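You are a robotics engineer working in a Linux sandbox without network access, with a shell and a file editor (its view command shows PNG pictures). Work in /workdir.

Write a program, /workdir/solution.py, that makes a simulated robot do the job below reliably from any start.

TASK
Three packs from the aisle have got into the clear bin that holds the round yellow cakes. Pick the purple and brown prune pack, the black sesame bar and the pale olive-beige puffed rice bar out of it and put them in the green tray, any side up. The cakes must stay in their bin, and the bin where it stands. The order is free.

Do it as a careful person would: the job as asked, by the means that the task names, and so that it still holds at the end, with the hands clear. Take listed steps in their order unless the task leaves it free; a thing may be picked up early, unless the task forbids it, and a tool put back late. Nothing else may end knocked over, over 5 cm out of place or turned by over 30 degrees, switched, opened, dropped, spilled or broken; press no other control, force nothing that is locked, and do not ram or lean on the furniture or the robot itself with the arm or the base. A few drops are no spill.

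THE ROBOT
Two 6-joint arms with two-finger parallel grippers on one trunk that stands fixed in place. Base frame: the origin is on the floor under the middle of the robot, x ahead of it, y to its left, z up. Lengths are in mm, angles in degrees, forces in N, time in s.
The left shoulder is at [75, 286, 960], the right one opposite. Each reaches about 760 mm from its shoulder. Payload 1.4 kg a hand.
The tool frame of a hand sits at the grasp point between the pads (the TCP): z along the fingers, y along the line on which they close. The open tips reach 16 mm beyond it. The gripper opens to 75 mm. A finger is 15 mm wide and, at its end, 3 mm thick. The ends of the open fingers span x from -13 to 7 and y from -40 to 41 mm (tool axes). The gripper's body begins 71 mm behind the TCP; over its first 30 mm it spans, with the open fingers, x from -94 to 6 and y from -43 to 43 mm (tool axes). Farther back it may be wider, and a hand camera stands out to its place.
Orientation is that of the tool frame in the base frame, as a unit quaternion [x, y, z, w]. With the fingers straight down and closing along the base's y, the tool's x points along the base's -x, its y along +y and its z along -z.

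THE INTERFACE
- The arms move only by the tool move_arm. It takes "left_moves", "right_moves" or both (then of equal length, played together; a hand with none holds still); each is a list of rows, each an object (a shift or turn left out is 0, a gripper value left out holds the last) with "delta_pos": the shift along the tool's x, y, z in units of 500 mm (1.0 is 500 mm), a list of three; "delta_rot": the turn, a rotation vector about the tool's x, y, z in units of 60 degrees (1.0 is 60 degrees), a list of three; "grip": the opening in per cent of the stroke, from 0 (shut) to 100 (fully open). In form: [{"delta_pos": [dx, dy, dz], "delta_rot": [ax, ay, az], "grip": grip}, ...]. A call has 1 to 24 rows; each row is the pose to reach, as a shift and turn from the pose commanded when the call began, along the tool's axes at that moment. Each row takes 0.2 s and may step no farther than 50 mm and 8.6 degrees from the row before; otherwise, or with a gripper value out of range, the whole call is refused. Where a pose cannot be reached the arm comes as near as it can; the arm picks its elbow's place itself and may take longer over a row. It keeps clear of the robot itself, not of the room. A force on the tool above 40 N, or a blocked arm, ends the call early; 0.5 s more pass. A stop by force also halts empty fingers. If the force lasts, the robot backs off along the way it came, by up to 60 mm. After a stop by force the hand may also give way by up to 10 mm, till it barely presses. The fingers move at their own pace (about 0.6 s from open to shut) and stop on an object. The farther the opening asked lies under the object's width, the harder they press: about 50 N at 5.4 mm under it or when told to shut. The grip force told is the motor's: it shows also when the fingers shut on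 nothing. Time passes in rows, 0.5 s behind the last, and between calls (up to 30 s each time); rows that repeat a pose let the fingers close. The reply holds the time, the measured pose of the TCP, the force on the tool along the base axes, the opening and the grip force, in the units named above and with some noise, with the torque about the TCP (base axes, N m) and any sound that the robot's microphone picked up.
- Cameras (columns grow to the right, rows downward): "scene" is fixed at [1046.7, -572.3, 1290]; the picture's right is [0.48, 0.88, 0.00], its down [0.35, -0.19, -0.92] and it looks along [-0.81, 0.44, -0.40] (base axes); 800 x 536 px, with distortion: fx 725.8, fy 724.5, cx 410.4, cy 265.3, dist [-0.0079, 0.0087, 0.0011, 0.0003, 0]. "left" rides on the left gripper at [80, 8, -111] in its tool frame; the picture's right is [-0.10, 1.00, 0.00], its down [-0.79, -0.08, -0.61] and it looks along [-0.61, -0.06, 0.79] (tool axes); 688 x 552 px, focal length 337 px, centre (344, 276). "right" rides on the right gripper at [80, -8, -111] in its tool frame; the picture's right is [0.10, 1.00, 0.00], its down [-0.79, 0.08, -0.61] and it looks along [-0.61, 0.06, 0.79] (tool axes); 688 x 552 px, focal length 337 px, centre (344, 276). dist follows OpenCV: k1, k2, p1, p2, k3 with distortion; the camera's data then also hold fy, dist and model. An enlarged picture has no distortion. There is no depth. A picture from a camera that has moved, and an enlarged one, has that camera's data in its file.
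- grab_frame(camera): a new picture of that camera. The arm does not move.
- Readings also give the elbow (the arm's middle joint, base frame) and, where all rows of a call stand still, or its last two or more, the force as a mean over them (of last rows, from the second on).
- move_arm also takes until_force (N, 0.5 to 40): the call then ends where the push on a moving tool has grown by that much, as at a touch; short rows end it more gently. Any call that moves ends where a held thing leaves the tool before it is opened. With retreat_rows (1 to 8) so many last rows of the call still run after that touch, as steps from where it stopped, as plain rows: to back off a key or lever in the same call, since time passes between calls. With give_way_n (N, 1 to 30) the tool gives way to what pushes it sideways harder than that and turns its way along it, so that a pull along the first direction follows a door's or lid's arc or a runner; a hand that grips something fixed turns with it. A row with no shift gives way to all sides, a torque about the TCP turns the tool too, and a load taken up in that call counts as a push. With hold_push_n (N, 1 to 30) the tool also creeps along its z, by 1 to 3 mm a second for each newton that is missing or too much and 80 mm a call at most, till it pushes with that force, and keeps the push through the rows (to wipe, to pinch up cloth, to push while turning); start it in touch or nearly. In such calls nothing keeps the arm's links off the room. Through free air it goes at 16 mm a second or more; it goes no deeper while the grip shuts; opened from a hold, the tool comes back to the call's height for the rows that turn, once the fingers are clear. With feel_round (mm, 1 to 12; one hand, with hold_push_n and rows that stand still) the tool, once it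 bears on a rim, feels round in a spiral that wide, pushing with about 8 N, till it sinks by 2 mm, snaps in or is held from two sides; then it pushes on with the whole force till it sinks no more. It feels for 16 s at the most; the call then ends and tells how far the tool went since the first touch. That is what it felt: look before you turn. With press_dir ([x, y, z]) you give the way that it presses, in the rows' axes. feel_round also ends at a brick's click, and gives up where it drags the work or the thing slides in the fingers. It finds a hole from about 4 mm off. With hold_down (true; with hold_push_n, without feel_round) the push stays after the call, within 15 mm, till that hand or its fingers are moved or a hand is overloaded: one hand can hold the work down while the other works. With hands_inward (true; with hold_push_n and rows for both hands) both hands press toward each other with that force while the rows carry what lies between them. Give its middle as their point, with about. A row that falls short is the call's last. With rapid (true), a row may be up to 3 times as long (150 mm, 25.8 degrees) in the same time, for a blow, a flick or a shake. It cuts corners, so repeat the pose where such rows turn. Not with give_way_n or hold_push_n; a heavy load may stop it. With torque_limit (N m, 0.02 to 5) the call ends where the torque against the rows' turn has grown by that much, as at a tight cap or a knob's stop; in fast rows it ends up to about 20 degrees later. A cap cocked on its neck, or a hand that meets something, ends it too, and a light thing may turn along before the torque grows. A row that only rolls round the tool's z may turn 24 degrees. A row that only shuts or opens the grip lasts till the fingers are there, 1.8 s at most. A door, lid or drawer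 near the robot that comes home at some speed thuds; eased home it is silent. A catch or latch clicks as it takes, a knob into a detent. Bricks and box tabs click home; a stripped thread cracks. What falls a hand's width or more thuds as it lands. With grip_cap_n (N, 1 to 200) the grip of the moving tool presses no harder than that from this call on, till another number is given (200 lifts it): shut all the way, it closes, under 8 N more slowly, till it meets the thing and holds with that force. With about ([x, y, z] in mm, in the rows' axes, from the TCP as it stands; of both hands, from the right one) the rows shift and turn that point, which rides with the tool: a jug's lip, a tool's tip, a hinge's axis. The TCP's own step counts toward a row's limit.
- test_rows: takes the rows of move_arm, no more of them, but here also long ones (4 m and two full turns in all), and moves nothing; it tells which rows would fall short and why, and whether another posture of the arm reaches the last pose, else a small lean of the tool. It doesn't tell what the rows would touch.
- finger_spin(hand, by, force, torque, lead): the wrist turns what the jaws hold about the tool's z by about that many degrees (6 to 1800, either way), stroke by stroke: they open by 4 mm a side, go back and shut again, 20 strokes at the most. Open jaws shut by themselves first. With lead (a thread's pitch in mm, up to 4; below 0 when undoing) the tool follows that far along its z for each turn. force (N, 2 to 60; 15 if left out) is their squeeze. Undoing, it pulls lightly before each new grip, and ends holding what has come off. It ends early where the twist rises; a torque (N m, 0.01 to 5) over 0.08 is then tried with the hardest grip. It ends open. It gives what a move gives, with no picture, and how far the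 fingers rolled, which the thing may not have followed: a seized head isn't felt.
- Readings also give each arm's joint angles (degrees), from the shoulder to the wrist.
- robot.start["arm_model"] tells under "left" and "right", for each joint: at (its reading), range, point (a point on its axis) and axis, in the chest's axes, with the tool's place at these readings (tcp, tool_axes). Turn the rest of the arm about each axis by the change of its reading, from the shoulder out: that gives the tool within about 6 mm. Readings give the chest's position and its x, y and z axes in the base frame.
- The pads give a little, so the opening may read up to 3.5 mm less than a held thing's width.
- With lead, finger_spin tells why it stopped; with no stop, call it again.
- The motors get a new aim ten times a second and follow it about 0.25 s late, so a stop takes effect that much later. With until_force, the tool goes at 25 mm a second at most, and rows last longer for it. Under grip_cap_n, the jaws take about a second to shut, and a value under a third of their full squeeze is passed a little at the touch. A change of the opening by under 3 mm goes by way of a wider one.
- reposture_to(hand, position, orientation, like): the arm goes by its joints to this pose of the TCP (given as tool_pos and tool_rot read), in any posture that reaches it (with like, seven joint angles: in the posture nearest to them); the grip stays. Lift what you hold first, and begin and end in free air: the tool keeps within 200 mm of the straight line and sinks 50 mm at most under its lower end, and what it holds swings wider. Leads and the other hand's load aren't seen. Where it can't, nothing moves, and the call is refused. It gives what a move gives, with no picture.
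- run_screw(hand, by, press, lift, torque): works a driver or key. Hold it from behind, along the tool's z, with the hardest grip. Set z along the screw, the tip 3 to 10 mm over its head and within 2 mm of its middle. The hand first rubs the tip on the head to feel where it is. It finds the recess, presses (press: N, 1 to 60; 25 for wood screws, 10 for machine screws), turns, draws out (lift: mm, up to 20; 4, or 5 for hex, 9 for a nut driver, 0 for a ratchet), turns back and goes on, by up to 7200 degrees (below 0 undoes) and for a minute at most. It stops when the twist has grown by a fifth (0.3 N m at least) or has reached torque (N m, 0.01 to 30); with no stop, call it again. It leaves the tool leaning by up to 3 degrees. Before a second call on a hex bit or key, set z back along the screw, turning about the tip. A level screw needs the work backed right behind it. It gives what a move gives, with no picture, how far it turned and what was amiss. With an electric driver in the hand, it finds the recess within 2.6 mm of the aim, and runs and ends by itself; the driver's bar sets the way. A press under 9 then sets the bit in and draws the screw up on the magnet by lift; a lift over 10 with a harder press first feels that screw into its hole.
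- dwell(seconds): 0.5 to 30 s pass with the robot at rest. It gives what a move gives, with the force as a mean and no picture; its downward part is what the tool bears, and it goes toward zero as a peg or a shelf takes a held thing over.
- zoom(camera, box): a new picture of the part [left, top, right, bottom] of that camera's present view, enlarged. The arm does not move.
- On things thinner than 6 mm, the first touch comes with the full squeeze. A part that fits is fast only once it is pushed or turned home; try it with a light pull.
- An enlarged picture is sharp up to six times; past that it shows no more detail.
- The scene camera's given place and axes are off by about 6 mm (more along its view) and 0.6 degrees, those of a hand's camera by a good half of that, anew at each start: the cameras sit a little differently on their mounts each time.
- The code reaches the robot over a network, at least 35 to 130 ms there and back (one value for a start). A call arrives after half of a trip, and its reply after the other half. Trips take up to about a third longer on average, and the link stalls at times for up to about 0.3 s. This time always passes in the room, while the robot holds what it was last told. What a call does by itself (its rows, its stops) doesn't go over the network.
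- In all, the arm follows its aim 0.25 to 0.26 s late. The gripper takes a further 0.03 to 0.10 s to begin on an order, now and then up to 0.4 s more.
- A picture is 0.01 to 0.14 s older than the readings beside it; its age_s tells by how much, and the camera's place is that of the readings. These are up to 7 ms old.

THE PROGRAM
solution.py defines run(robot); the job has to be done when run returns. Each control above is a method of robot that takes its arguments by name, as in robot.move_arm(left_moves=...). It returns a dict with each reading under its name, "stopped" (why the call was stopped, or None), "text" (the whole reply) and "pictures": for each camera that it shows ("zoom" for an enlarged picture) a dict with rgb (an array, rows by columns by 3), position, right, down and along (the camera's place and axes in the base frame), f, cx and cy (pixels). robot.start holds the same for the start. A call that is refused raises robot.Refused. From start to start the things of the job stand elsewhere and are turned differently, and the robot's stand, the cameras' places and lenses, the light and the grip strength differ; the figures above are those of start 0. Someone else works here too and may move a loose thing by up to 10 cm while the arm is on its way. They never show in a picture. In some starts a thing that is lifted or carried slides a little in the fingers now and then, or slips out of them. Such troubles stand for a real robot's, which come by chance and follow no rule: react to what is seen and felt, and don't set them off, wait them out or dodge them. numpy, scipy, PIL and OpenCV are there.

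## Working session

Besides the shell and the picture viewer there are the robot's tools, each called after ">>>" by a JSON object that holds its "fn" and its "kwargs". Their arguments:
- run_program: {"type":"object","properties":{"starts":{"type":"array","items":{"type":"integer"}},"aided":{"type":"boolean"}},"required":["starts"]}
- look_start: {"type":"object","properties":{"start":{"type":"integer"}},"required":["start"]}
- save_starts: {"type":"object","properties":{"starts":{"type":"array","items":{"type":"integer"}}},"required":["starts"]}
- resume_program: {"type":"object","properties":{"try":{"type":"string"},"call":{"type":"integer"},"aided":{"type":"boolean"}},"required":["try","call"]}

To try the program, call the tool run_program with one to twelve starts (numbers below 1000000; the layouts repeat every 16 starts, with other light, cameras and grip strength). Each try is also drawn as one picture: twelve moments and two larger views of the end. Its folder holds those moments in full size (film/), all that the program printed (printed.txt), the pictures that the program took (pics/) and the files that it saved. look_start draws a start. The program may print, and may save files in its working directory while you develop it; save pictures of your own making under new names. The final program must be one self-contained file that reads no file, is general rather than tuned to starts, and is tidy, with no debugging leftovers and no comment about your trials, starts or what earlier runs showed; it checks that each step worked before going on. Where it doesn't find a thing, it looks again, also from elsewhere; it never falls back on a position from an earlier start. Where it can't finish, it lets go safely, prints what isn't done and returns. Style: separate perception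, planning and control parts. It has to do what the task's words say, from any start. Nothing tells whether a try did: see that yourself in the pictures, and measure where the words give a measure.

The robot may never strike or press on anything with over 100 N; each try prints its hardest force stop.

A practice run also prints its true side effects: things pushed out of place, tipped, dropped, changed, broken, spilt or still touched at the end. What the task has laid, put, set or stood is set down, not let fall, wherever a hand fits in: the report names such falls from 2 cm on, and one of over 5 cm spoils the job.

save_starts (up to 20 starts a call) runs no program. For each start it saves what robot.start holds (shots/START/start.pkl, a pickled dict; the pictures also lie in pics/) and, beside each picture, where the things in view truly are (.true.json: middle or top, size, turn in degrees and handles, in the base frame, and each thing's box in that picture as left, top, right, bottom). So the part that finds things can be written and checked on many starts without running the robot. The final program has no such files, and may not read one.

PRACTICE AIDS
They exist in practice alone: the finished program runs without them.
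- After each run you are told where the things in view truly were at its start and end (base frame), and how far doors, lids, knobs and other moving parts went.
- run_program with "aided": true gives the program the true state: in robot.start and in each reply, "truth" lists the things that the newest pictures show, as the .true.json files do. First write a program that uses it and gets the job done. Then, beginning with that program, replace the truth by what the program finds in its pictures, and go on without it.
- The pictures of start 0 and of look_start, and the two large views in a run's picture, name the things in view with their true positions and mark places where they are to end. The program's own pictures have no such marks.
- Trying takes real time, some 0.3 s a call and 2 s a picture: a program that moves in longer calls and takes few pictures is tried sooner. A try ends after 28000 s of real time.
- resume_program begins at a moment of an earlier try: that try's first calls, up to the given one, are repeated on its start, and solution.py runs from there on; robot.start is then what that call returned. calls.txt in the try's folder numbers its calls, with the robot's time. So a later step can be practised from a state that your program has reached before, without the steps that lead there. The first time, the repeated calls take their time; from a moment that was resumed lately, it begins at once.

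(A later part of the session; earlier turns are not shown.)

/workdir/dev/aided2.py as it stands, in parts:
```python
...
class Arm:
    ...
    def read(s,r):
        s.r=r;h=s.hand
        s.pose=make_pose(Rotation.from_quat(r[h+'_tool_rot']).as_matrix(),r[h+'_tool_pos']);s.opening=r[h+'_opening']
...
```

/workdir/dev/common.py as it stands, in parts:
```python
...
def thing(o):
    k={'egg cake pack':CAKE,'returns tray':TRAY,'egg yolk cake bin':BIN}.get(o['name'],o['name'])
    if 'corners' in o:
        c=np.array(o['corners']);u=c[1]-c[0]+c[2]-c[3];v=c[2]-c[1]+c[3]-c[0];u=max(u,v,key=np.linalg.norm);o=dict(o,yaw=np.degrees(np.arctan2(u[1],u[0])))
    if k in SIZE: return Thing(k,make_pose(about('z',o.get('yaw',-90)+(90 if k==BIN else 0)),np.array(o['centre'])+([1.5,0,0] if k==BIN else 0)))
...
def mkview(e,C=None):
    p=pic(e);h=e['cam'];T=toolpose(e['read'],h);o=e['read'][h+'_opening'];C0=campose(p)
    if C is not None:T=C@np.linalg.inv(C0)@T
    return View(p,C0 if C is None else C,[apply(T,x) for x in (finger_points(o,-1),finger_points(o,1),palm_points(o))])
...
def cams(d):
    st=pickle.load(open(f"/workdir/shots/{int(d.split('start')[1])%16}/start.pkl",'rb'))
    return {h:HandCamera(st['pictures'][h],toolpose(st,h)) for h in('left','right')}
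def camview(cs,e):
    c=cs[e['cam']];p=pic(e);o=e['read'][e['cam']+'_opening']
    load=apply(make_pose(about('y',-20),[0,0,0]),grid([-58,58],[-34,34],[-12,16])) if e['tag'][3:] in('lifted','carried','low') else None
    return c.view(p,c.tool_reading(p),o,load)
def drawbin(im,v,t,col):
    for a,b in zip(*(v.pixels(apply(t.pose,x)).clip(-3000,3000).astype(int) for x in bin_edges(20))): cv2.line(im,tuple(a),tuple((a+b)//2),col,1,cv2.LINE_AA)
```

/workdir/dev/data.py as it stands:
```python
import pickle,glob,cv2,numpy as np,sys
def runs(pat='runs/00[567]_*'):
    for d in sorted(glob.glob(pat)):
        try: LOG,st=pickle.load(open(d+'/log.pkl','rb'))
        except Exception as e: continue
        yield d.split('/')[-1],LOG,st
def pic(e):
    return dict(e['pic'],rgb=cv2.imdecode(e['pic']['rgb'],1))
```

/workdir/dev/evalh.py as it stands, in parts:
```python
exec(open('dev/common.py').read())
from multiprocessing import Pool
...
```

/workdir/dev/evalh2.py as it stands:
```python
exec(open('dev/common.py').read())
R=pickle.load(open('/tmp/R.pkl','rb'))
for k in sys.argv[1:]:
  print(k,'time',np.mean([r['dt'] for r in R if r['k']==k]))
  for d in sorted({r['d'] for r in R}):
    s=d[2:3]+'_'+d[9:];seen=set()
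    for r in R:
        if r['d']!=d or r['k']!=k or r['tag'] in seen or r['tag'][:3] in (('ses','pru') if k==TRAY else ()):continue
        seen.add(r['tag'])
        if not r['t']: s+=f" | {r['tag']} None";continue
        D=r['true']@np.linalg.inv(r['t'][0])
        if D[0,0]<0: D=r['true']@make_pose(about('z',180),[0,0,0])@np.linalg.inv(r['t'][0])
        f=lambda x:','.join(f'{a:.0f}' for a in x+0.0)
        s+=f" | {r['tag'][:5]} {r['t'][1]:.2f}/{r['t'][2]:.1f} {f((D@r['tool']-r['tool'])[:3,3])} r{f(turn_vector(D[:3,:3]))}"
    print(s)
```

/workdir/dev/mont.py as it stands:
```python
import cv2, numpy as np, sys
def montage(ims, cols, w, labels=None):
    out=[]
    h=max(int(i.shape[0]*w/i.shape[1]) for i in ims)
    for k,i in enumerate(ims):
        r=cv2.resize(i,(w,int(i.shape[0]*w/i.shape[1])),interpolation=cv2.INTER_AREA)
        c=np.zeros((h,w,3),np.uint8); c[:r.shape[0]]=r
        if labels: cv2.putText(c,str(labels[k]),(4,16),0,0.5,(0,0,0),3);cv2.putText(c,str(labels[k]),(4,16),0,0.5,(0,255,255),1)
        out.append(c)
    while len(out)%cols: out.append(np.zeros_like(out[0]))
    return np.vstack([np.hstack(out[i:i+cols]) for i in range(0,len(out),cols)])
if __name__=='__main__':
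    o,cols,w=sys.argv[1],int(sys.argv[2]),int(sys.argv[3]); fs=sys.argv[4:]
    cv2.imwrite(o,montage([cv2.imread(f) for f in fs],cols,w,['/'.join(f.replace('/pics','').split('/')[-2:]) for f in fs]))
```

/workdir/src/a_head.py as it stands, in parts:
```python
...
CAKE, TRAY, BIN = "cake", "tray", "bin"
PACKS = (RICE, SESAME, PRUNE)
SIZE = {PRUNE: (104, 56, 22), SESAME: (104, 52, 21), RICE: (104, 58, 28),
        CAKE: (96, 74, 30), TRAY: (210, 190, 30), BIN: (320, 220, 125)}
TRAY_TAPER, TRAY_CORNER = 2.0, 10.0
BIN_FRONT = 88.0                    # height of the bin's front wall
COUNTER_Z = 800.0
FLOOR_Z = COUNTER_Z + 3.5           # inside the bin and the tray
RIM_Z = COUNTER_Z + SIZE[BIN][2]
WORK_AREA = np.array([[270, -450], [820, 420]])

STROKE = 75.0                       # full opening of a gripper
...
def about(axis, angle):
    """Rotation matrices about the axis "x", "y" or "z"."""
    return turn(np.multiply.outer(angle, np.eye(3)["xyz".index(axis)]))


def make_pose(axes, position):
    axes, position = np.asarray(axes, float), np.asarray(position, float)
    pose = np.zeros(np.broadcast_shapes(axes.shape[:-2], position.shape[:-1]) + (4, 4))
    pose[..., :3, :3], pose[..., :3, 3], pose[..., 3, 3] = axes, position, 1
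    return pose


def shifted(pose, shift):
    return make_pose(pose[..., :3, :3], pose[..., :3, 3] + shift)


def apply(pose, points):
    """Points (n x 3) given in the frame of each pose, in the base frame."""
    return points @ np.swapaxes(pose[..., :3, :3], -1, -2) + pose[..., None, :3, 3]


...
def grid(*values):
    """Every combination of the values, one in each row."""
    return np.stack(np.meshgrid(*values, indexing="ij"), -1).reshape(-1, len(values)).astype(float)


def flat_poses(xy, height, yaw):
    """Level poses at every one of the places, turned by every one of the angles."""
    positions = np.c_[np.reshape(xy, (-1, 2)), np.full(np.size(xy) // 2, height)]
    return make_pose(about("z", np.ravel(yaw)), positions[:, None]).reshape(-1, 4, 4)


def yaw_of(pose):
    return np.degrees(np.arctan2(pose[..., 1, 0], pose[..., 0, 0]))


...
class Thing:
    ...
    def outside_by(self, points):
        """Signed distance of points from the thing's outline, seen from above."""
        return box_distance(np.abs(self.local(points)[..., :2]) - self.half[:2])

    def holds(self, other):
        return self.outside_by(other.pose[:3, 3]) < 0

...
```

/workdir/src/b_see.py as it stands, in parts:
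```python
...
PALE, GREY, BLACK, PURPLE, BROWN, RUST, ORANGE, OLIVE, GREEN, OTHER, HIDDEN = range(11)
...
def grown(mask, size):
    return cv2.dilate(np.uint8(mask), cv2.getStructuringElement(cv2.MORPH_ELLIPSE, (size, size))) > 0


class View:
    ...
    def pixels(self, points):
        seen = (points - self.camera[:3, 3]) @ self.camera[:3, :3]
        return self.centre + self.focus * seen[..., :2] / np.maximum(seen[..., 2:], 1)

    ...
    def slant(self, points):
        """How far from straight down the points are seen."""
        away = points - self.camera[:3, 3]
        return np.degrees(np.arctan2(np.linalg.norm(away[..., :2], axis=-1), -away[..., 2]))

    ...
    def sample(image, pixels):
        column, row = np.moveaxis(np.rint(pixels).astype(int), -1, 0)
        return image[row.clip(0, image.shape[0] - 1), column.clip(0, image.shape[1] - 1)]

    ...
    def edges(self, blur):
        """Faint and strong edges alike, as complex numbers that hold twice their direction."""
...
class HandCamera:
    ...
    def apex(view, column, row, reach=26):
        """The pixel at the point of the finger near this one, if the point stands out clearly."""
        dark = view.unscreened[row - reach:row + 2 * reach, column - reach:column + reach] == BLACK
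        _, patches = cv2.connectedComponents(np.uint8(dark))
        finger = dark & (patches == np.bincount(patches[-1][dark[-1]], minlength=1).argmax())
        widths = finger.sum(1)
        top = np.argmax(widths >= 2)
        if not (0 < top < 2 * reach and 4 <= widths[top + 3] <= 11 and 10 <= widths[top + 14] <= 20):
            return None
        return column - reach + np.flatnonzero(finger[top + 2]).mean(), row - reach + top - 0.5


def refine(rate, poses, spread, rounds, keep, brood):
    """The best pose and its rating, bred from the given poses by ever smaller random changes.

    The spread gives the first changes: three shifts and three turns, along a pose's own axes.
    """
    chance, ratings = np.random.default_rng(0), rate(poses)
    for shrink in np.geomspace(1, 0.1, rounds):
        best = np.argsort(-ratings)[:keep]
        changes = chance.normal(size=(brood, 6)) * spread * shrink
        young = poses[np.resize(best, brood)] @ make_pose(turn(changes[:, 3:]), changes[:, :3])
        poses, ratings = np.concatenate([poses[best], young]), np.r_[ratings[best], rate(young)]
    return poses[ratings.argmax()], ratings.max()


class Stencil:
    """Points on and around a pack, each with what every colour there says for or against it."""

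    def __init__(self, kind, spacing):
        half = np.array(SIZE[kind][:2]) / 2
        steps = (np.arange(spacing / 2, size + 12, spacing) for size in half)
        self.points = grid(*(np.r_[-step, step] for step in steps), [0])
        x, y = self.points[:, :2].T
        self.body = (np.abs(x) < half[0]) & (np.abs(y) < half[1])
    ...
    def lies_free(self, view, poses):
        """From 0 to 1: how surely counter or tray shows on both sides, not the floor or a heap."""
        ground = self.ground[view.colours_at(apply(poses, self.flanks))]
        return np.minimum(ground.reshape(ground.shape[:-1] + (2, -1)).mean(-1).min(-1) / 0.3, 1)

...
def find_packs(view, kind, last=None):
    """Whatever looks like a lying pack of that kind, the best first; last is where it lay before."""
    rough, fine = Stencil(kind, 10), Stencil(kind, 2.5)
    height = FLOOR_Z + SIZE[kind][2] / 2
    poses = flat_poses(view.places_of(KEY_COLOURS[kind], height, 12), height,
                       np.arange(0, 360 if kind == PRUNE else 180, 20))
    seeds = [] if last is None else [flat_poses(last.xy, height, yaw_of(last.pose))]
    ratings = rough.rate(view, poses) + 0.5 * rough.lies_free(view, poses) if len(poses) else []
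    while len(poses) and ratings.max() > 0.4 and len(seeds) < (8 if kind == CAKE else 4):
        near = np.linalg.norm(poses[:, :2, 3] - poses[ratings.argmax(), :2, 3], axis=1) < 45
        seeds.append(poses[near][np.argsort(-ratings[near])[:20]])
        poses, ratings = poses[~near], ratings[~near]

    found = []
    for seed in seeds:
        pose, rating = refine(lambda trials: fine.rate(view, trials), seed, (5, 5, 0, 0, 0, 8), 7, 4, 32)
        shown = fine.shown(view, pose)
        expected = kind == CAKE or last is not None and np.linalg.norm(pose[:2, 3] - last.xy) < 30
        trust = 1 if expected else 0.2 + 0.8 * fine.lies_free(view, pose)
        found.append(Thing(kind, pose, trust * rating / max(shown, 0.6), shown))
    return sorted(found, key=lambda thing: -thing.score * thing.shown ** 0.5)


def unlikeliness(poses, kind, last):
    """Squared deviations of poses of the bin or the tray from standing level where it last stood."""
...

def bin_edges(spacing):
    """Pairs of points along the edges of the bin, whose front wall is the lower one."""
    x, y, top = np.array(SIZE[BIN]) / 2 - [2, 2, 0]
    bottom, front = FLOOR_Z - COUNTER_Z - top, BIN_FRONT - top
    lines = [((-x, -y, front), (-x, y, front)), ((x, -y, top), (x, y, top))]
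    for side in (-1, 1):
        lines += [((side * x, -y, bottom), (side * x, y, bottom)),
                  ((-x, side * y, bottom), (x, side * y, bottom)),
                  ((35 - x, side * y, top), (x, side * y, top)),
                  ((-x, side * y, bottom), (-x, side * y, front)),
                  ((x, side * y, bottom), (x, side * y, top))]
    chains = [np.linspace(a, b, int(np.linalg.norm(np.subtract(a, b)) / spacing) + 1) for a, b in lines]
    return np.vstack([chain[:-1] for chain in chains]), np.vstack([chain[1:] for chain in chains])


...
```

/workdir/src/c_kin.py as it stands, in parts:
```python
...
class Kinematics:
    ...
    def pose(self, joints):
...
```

View /workdir/pics/m.jpg

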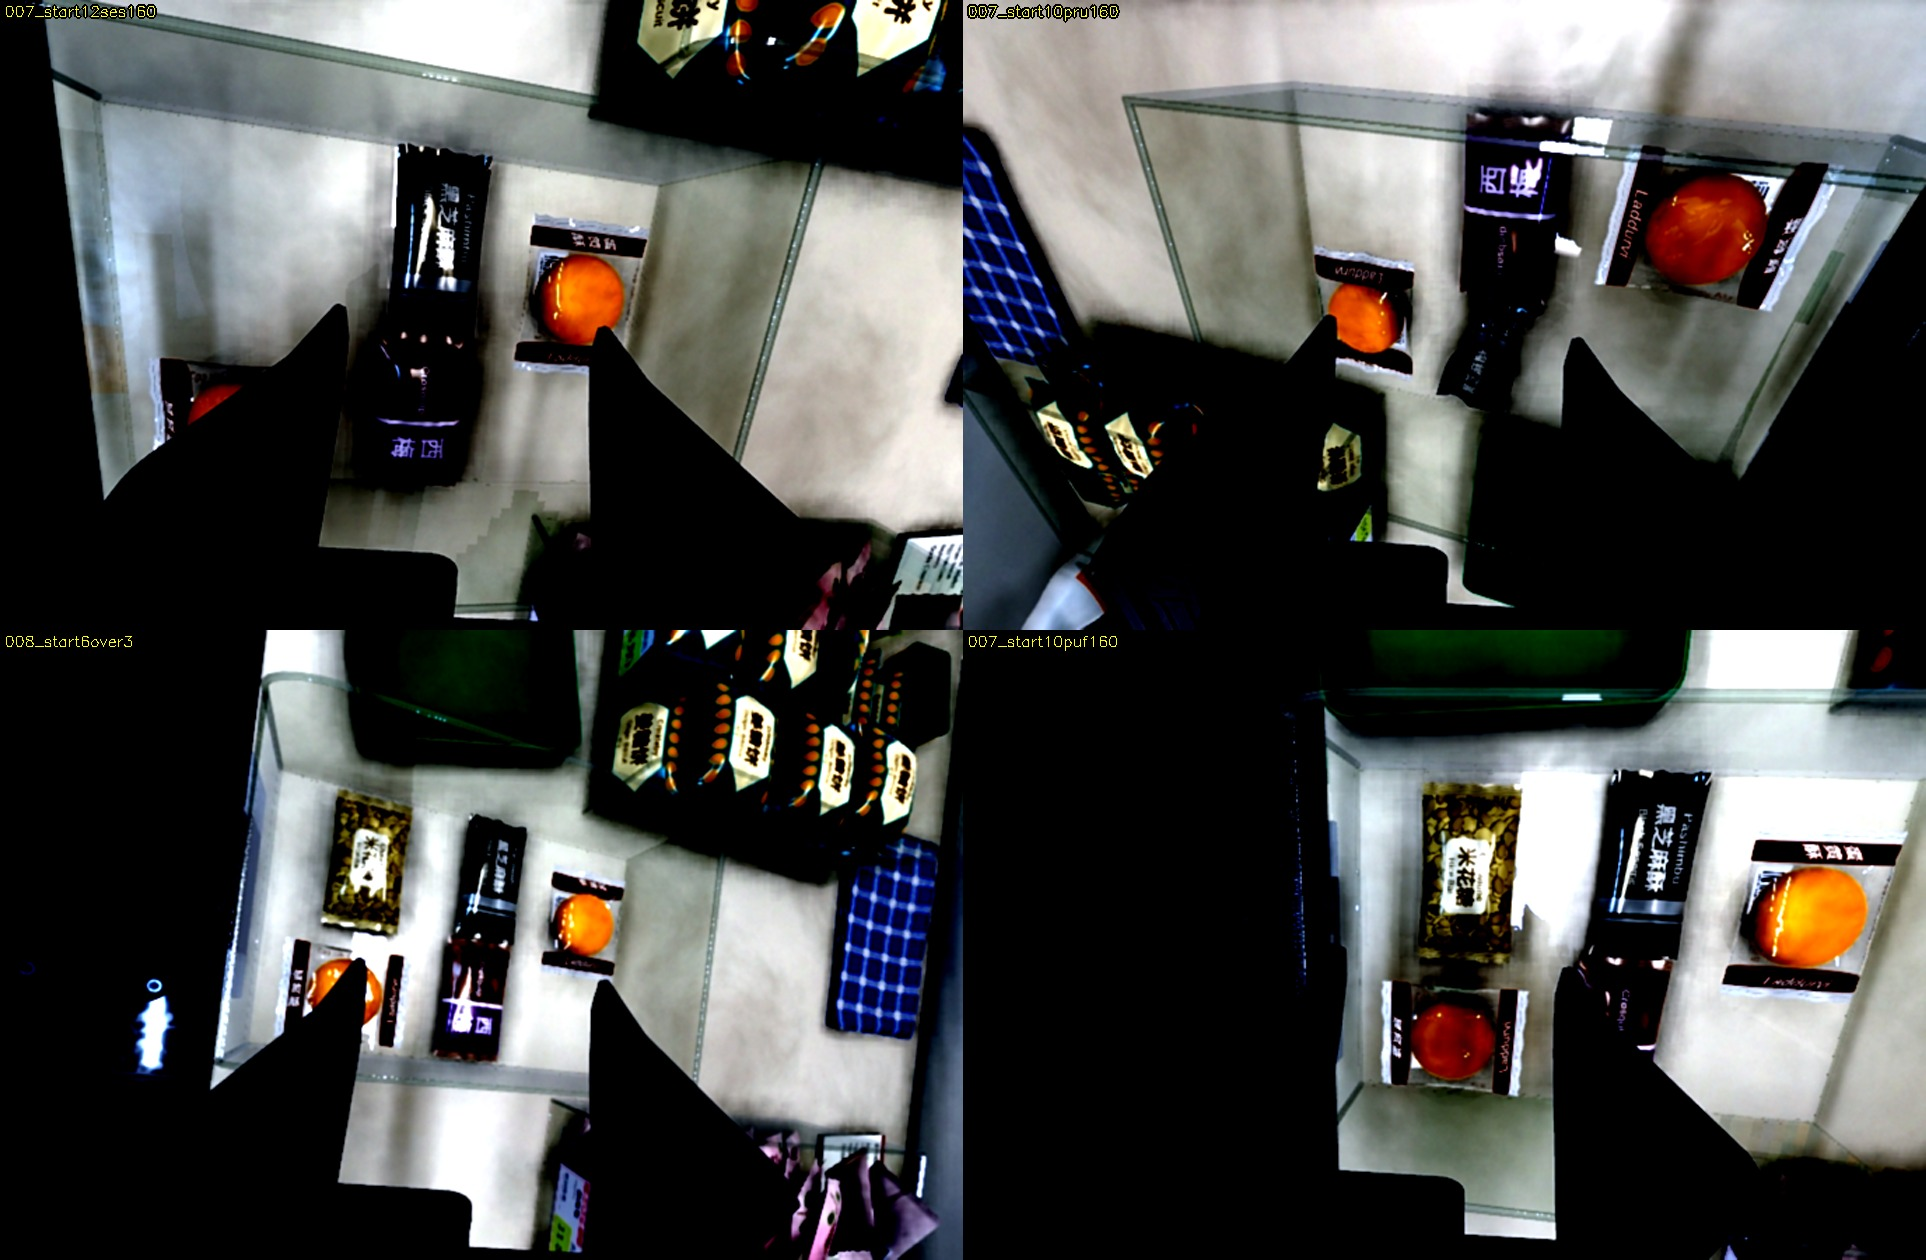

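```bash
cd /workdir && python3 - <<'E'
s=open('src/b_see.py').read()
i=s.index('def bin_edges(')
s=s[:i]+'''class BinEdges:
    """The faint marks of the clear bin: its rims are dark lines, and its walls dim the counter."""

    def __init__(self, view, spacing, reach):
        self.view, self.reach = view, reach
        self.light = cv2.GaussianBlur(np.log(view.rgb[..., 0]), (0, 0), reach / 6)
        self.darkest = cv2.erode(self.light, np.ones((reach - 4, reach - 4)))
        self.plain = ~grown(~np.isin(view.colours, (PALE, GREY, BLACK, GREEN)), 9)
        x, y = np.array(SIZE[BIN][:2]) / 2 - WALL / 2
        top, front, inner_x, inner_y = RIM_Z - FLOOR_Z, FRONT_RIM_Z - FLOOR_Z, x - WALL / 2, y - WALL / 2
        lines = [((x, -y, top), (x, y, top))]
        for side in (-1, 1):
            lines += [((35 - x, side * y, top), (x, side * y, top)),
                      ((-x, side * y, 1), (-x, side * y, front)),
                      ((side * inner_x, -y, 0), (side * inner_x, y, 0)),
                      ((-x, side * inner_y, 0), (x, side * inner_y, 0))]
        chains = [np.linspace(a, b, int(np.linalg.norm(np.subtract(a, b)) / spacing) + 1) for a, b in lines]
        self.points = np.vstack([(chain[:-1] + chain[1:]) / 2 for chain in chains])
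        self.ahead = np.vstack([chain[1:] for chain in chains])

    def agreement(self, floors):
        """How well the picture bears out a bin with the middle of its floor at each pose."""
        view = self.view
        here, ahead, above = (view.pixels(apply(floors, points))
                              for points in (self.points, self.ahead, self.points + [0, 0, 5]))
        across = (ahead - here)[..., ::-1] * [1, -1]
        toward_wall = np.sign((across * (above - here)).sum(-1))
        across *= (self.reach * toward_wall / (np.linalg.norm(across, axis=-1) + 1e-9))[..., None]
        bare, dimmed = view.sample(self.light, here - across), view.sample(self.light, here + across)
        step = view.sample(self.light, here - across / 2) - view.sample(self.light, here + across / 2)
        line = np.maximum(np.minimum(bare, dimmed) - view.sample(self.darkest, here) - 0.012, 0)
        contrast = np.where(self.points[:, 2] == 0, step, line) / 0.05
        return (2 * contrast / (1 + contrast ** 2) * view.sample(self.plain, here)).mean(-1)

    def shown(self, floor):
        return self.view.sample(self.plain, self.view.pixels(apply(floor, self.points))).mean()


def find_bin(view, layout):
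    """The bin around the cakes as it appears from the view's camera pose, or None."""
    last, rise = layout.holders.get(BIN), make_pose(np.eye(3), [0, 0, (RIM_Z + COUNTER_Z) / 2 - FLOOR_Z])
    cakes = [cake for cake in find_packs(view, CAKE) if cake.score > 0.45]
    if not cakes and last is None:
        return None
    contents = np.reshape([cake.pose[:3, 3] for cake in cakes], (-1, 3))

    def rate(edges, floors):
        local = (contents - floors[:, None, :3, 3]) @ floors[:, :3, :3]
        left_out = (np.abs(local[..., :2]) > np.array(SIZE[BIN][:2]) / 2 - 30).any(-1).sum(-1)
        return edges.agreement(floors) - 0.05 * left_out - 0.002 * unlikeliness(floors @ rise, BIN, last)

    rough, fine = BinEdges(view, 22, 11), BinEdges(view, 8, 5)
    if last is None:
        steps = np.arange(-130, 131, 10)
        floors = flat_poses(cakes[0].xy + grid(steps, steps), FLOOR_Z, np.arange(-90, 91, 4))
    else:
        steps = np.arange(-42, 43, 6)
        floors = flat_poses(last.xy + grid(steps, steps), FLOOR_Z, yaw_of(last.pose) + np.arange(-10, 11, 2.5))
    ratings = np.concatenate([rate(rough, part) for part in np.array_split(floors, len(floors) // 2000 + 1)])
    results = []
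    for seed in clusters(floors, ratings, 8 if last is None else 4, 25):
        floor, _ = refine(lambda trials: rate(rough, trials), seed, (8, 8, 12, 5, 5, 2.5), 7, 20, 300)
        results.append(refine(lambda trials: rate(fine, trials), floor[None], (4, 4, 5, 2, 2, 1.2), 9, 8, 90))
    floor, _ = max(results, key=lambda result: result[1])
    return Thing(BIN, floor @ rise, fine.agreement(floor) / max(fine.shown(floor), 0.1), fine.shown(floor))


'''
s=s.replace('''        changes = chance.normal(size=(brood, 6)) * spread * shrink
''','''        changes = chance.normal(size=(brood, 6)) * chance.choice([0.2, 1], (brood, 6)) * spread * shrink
''').replace("np.geomspace(1, 0.1, rounds)","np.geomspace(1, 0.15, rounds)")
s=s.replace('''class Stencil:''','''def clusters(poses, ratings, count, radius):
    """Groups of the best rated poses, each around another place."""
    groups = []
    while len(poses) and len(groups) < count:
        near = np.linalg.norm(poses[:, :2, 3] - poses[ratings.argmax(), :2, 3], axis=1) < radius
        groups.append(poses[near][np.argsort(-ratings[near])[:20]])
        poses, ratings = poses[~near], ratings[~near]
    return groups


class Stencil:''')
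a=s.index("    ratings = rough.rate(view, poses) + 0.5");b=s.index("    found = []")
s=s[:a]+'''    if len(poses):
        ratings = rough.rate(view, poses) + 0.5 * rough.lies_free(view, poses)
        seeds += clusters(poses[ratings > 0.4], ratings[ratings > 0.4], 8 if kind == CAKE else 4, 50)

'''+s[b:]
s=s.replace("10 <= widths[top + 14] <= 20","10 <= widths[top + 14] <= 22")
open('src/b_see.py','w').write(s)
s=open('src/a_head.py').read()
s=s.replace("BIN_FRONT = 88.0                    # height of the bin's front wall\n","WALL = 3.0                          # thickness of the walls of the bin and the tray\n")
s=s.replace("RIM_Z = COUNTER_Z + SIZE[BIN][2]\n","RIM_Z = COUNTER_Z + SIZE[BIN][2]\nFRONT_RIM_Z = COUNTER_Z + 88        # the bin's front wall is lower than the others\n")
open('src/a_head.py','w').write(s)
s=open('dev/common.py').read()
s=s.replace("for x in bin_edges(20))","for x in (lambda b:(b.points,b.ahead))(BinEdges(v,20,5)))").replace("tuple((a+b)//2)","tuple(b)")
open('dev/common.py','w').write(s)
E
export OMP_NUM_THREADS=1 OPENBLAS_NUM_THREADS=1; python3 dev/evalh.py 'runs/00[5678]_*' >/dev/null 2>/tmp/err; tail -3 /tmp/err|cut -c1-200; python3 dev/evalh2.py bin
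```

```text
bin time 0.7885711274363778
5_1 | over 0.69/0.5 -4,-7,2 r-2,3,1 | puf16 0.78/0.6 -0,1,3 r-1,3,0 | ses16 0.64/0.6 -7,-0,1 r-1,2,0 | pru16 0.59/0.6 -10,-6,0 r-2,1,1
6_2 | over 0.64/0.6 3,3,11 r0,1,-2 | puf16 0.69/0.5 3,1,7 r-1,1,-2 | ses16 0.64/0.6 2,3,3 r-1,0,-2 | pru16 0.76/0.7 4,-1,3 r2,1,-1
6_3 | over 0.63/0.6 5,-3,10 r0,3,-2 | puf16 0.69/0.6 3,-5,8 r-0,3,-3 | ses16 0.59/0.6 12,-2,1 r-1,5,-2
6_4 | over 0.65/0.5 -1,-2,4 r1,1,3 | puf16 0.70/0.5 6,5,9 r1,1,3 | ses16 0.62/0.6 4,5,5 r0,1,3 | pru16 0.67/0.6 -3,-0,1 r2,1,4
6_6 | over 0.50/0.5 -24,18,21 r-1,2,4 | puf16 0.70/0.5 -14,7,2 r1,-4,3 | ses16 0.68/0.7 -12,7,12 r0,-6,3 | pru16 0.69/0.6 -3,10,9 r2,-3,3
7_10 | over 0.60/0.5 -21,-4,4 r-1,2,-4 | puf16 0.74/0.5 8,-5,5 r-1,6,-3 | ses16 0.64/0.5 -16,-5,0 r1,1,-3 | pru16 0.73/0.6 -8,-10,-6 r1,2,-4
7_11 | over 0.54/0.4 -52,-7,-1 r-2,-1,2 | puf16 0.71/0.6 2,-2,6 r-1,4,3 | ses16 0.59/0.6 -8,-2,-1 r-1,1,3 | pru16 0.69/0.6 -6,-8,-1 r-2,3,4
7_12 | over 0.53/0.5 7,10,13 r-6,5,2 | puf16 0.75/0.5 2,3,3 r-3,3,1 | ses16 0.66/0.6 -14,3,-4 r-3,0,-0 | pru16 0.65/0.6 -8,-4,-2 r-3,1,2
7_13 | over 0.59/0.5 1,-29,11 r2,4,1 | puf16 0.75/0.5 6,0,4 r-2,5,0 | ses16 0.62/0.6 -6,1,-1 r-2,2,-0 | pru16 0.71/0.6 -4,-7,1 r-2,1,0
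7_5 | over 0.67/0.6 3,-3,6 r-1,3,-2 | puf16 0.74/0.6 7,-1,5 r-1,4,-2 | ses16 0.60/0.6 -0,-0,1 r-1,2,-2 | pru16 0.69/0.6 -8,-11,0 r1,0,-2
7_7 | over 0.65/0.6 2,5,12 r-0,-1,3 | puf16 0.70/0.5 5,3,8 r-1,-0,3 | ses16 0.70/0.6 -2,6,6 r-2,-2,2 | pru16 0.70/0.6 -7,4,5 r0,-2,3
7_8 | over 0.63/0.6 2,5,11 r1,0,2 | puf16 0.63/0.5 -14,9,7 r1,-4,1 | ses16 0.63/0.6 -2,-9,8 r4,-1,1 | pru16 0.80/0.6 -18,3,4 r1,-5,2
7_9 | over 0.62/0.5 5,2,11 r-2,1,4 | puf16 0.68/0.5 5,3,6 r-1,1,4 | ses16 0.72/0.6 -1,6,0 r-3,-0,3 | pru16 0.72/0.6 -2,2,7 r-2,0,4
8_13 | over3 0.67/0.5 1,-2,5 r-1,3,-1 | ses16 0.47/0.6 -17,0,-1 r-2,-1,-1
8_6 | over3 0.57/0.6 -224,14,-11 r-0,-5,2 | ses16 0.58/0.7 7,4,15 r2,-3,4
8_9 | over3 0.65/0.5 7,1,6 r-2,1,3 | ses16 0.67/0.6 -5,1,2 r-2,-1,3
```

```bash
cd /workdir && cat > /tmp/t.py <<'E'
exec(open('dev/common.py').read())
from multiprocessing import Pool
out=pickle.load(open('dev/calib.pkl','rb'));ST={k:Stencil(k,2.5) for k in PACKS+(CAKE,)}
OFF=np.arange(-8,9,1.)
def work(path):
    d,LOG,st=next(runs(path));res=[]
    for i,c in out[d][1].items():
        if c['tag'] not in('over','puf160','ses160') or c['score']<2.8:continue
        e=LOG[i];v=mkview(e,c['C']);ts=[thing(o) for o in e['truth'] if thing(o) and 'yaw' in o];b=[t for t in ts if t.kind==BIN][0]
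        F=shifted(b.pose,[0,0,FLOOR_Z-b.pose[2,3]]);E=BinEdges(v,6,5);rel=[(t.kind,np.linalg.inv(F)@t.pose) for t in ts if t.kind in ST and b.holds(t)]
        rel=[(k,max((r,r@make_pose(about('z',180),[0,0,0])),key=lambda x:ST[k].rate(v,F@x))) for k,r in rel]
        F,s=refine(lambda P:sum(ST[k].rate(v,P@r) for k,r in rel)+.7*E.agreement(P),F[None],(3,3,4,2,2,1),10,10,80)
        P,A=E.points.copy(),E.ahead.copy();g={'backrim':(P[:,0]>158)&(P[:,2]>100),'rim+':(P[:,1]>108)&(P[:,2]>100),'rim-':(P[:,1]<-108)&(P[:,2]>100),'vert':(P[:,2]>0)&(P[:,2]<100),'fl+x':(P[:,0]>156.9)&(P[:,2]==0),'fl-x':(P[:,0]<-156.9)&(P[:,2]==0),'fl+y':(P[:,1]>106.9)&(P[:,2]==0),'fl-y':(P[:,1]<-106.9)&(P[:,2]==0)}
        r={}
        for n,m in g.items():
            E.points,E.ahead=P[m],A[m];ax=0 if n in('backrim','vert','fl+x','fl-x') else 1
            r[n]=E.agreement(F@make_pose(np.eye(3),np.outer(OFF,np.eye(3)[ax])))
        res.append((c['tag'],r))
    return res
with Pool(2) as Q:R=sum(Q.map(work,sorted(glob.glob('runs/00[567]_*'))),[])
for tag in('over','puf160','ses160'):
    print(tag,sum(t==tag for t,_ in R))
    for n in R[0][1]: print(f'  {n:8s}',(100*np.mean([r[n] for t,r in R if t==tag],0)).round().astype(int))
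E
export OMP_NUM_THREADS=1 OPENBLAS_NUM_THREADS=1; python3 /tmp/t.py
```

```text
over 13
  backrim  [ 7 13 21 25 30 30 29 27 25 22 18 13  7  3  1  0  0]
  rim+     [6 6 5 3 3 1 1 1 1 2 4 6 6 5 3 2 1]
  rim-     [ 1  1  1  1  1  1  9 27 31 14  2  2  2  1  1  1  0]
  vert     [ 0  0  0  0  0  5 30 43 46 14  4  1  2  3  3  3  4]
  fl+x     [ 24  25  24  24  24  23  23  21  20  15   9   2  -6 -11 -16 -18 -20]
  fl-x     [-13  35  53  58  58  58  51  44  40  26  13  13  13  16  22  21  22]
  fl+y     [ 16  24  28  29  27  29  24  27  31  26  14   3  -8 -16 -21 -24 -25]
  fl-y     [-30 -24 -14  -4   9  25  37  41  41  36  25  17  16  16  13   8  -5]
puf160 16
  backrim  [ 0  1  1  1  1  2  6 10 11 10  3  1  1  1  0  0  1]
  rim+     [ 0  0  0  0  0  1  3  9 31 10  2  1  2  2  3  3  2]
  rim-     [0 0 0 0 0 0 0 0 1 0 0 0 0 1 1 1 1]
  vert     [ 2  2  3  5  8 13 17 23 28 27 21 16 11  9  4  3  3]
  fl+x     [ 19  27  36  44  50  52  53  56  59  57  48  29  -1 -38 -63 -75 -79]
  fl-x     [ 30  33  41  52  56  55  56  59  61  44  14  -8 -18 -23 -28 -31 -32]
  fl+y     [ -3   0   0   3  15  38  50  60  66  65  59  49  33  15   0 -10 -13]
  fl-y     [-34 -32 -27 -18  -7   2  10  16  20  21  17  14  12   7   5   3   1]
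ses160 12
  backrim  [ 0  0  0  1  2  5 15 29 33 19  8  1  0  0  0  0  0]
  rim+     [ 1  0  1  1  1  1  1  8 36 12  2  5  5  4  3  3  2]
  rim-     [0 0 0 0 0 0 0 0 0 0 0 0 0 0 0 0 0]
  vert     [ 3  3  5  8 14 19 22 23 24 19 14 10  7  6  5  4  3]
  fl+x     [  6  11  14  13  10   9  11  21  36  34  33  35  39  41  36  15 -11]
  fl-x     [ 52  50  45  44  51  60  67  74  77  49  17  -3 -14 -21 -25 -24 -21]
  fl+y     [15 19 26 40 60 69 66 64 67 67 63 53 38 18  1 -6 -7]
  fl-y     [-19 -13  -5   1   7  12  15  18  20  20  18  13   8   4   1   1   0]
```

```bash
cd /workdir && cat > dev/evalp.py <<'E'
exec(open('dev/common.py').read())
from multiprocessing import Pool
def work(path):
    d,LOG,st=next(runs(path));cs=cams(d);out=[];tr={t.kind:t for t in map(thing,st['truth']) if t}
    for i,e in enumerate(LOG):
        tr.update({t.kind:t for t in map(thing,e['truth']) if t});cakes=[t for t in map(thing,e['truth']) if t and t.kind==CAKE]
        if e['cam']=='scene' or e['tag'][3:] in('closed','lifted','low'):continue
        v=camview(cs,e)
        for k in PACKS+(CAKE,):
            T=cakes if k==CAKE else [tr[k]] if k in tr else []
            F=[f for f in find_packs(v,k) if f.shown>.55 and v.slant(f.pose[:3,3])<52]
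            for t in T:
                if t.pose[2,3]<860 and Stencil(k,5).shown(v,t.pose)>.85 and v.slant(t.pose[:3,3])<46:
                    out.append((k,'true',max([f.score for f in F if np.linalg.norm(f.xy-t.xy)<55],default=0),d,i,e['tag'],v.pixels(t.pose[:3,3])))
            for f in F:
                if all(np.linalg.norm(f.xy-t.xy)>85 for t in T):
                    out.append((k,'in' if any(tr[h].outside_by(f.pose[:3,3])<-10 for h in(BIN,TRAY) if h in tr) else 'out',f.score,d,i,e['tag'],v.pixels(f.pose[:3,3])))
    return out
if __name__=='__main__':
    with Pool(2) as P: R=sum(P.map(work,sorted(glob.glob(sys.argv[1])),1),[])
    show=[]
    for k in PACKS+(CAKE,):
        for c in('true','in','out'):
            r=sorted([x for x in R if x[:2]==(k,c)],key=lambda x:x[2]*(1 if c=='true' else -1));s=np.array([x[2] for x in r])
            print(k,c,len(s),s[:12],np.percentile(s,[10,50]) if len(s) else '');show+=r[:4] if c=='true' else r[:1]
    ims=[];lab=[]
    for k,c,s,d,i,tag,uv in show:
        im=pic(next(runs('runs/'+d))[1][i])['rgb'][...,::-1].copy();ims.append(cv2.getRectSubPix(im,(260,220),tuple(map(float,uv))));lab.append(f'{k[:4]} {c} {s:.2f} {d[2:]} {i}')
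    cv2.imwrite('pics/m.jpg',montage(ims,6,290,lab))
E
export OMP_NUM_THREADS=1 OPENBLAS_NUM_THREADS=1; time python3 dev/evalp.py 'runs/00[5678]_*'
```

```text
puffed rice bar true 173 [0.15 0.19 0.25 0.25 0.26 0.28 0.3  0.31 0.32 0.33 0.33 0.35] [0.4  0.68]
puffed rice bar in 3 [-0.05 -0.1  -0.14] [-0.13 -0.1 ]
puffed rice bar out 156 [0.35 0.32 0.29 0.27 0.26 0.24 0.24 0.23 0.22 0.21 0.2  0.2 ] [-0.07  0.04]
sesame bar true 250 [0. 0. 0. 0. 0. 0. 0. 0. 0. 0. 0. 0.] [0.53 0.7 ]
sesame bar in 47 [0.45 0.43 0.41 0.4  0.37 0.35 0.35 0.35 0.31 0.31 0.28 0.28] [0.09 0.2 ]
sesame bar out 689 [0.66 0.64 0.58 0.57 0.57 0.55 0.55 0.55 0.54 0.54 0.53 0.53] [0.08 0.2 ]
prune pack true 120 [0.14 0.14 0.14 0.14 0.14 0.15 0.15 0.15 0.15 0.18 0.25 0.3 ] [0.3  0.65]
prune pack in 1 [-0.07] [-0.07 -0.07]
prune pack out 39 [0.38 0.1  0.1  0.07 0.06 0.05 0.05 0.05 0.04 0.04 0.04 0.03] [-0.08  0.01]
cake true 157 [0.43 0.57 0.58 0.64 0.66 0.66 0.7  0.7  0.71 0.71 0.71 0.72] [0.73 0.81]
cake in 0 [] 
cake out 2 [-0.15 -0.18] [-0.18 -0.17]
real	0m51.859s
user	1m33.633s
sys	0m1.426s
```

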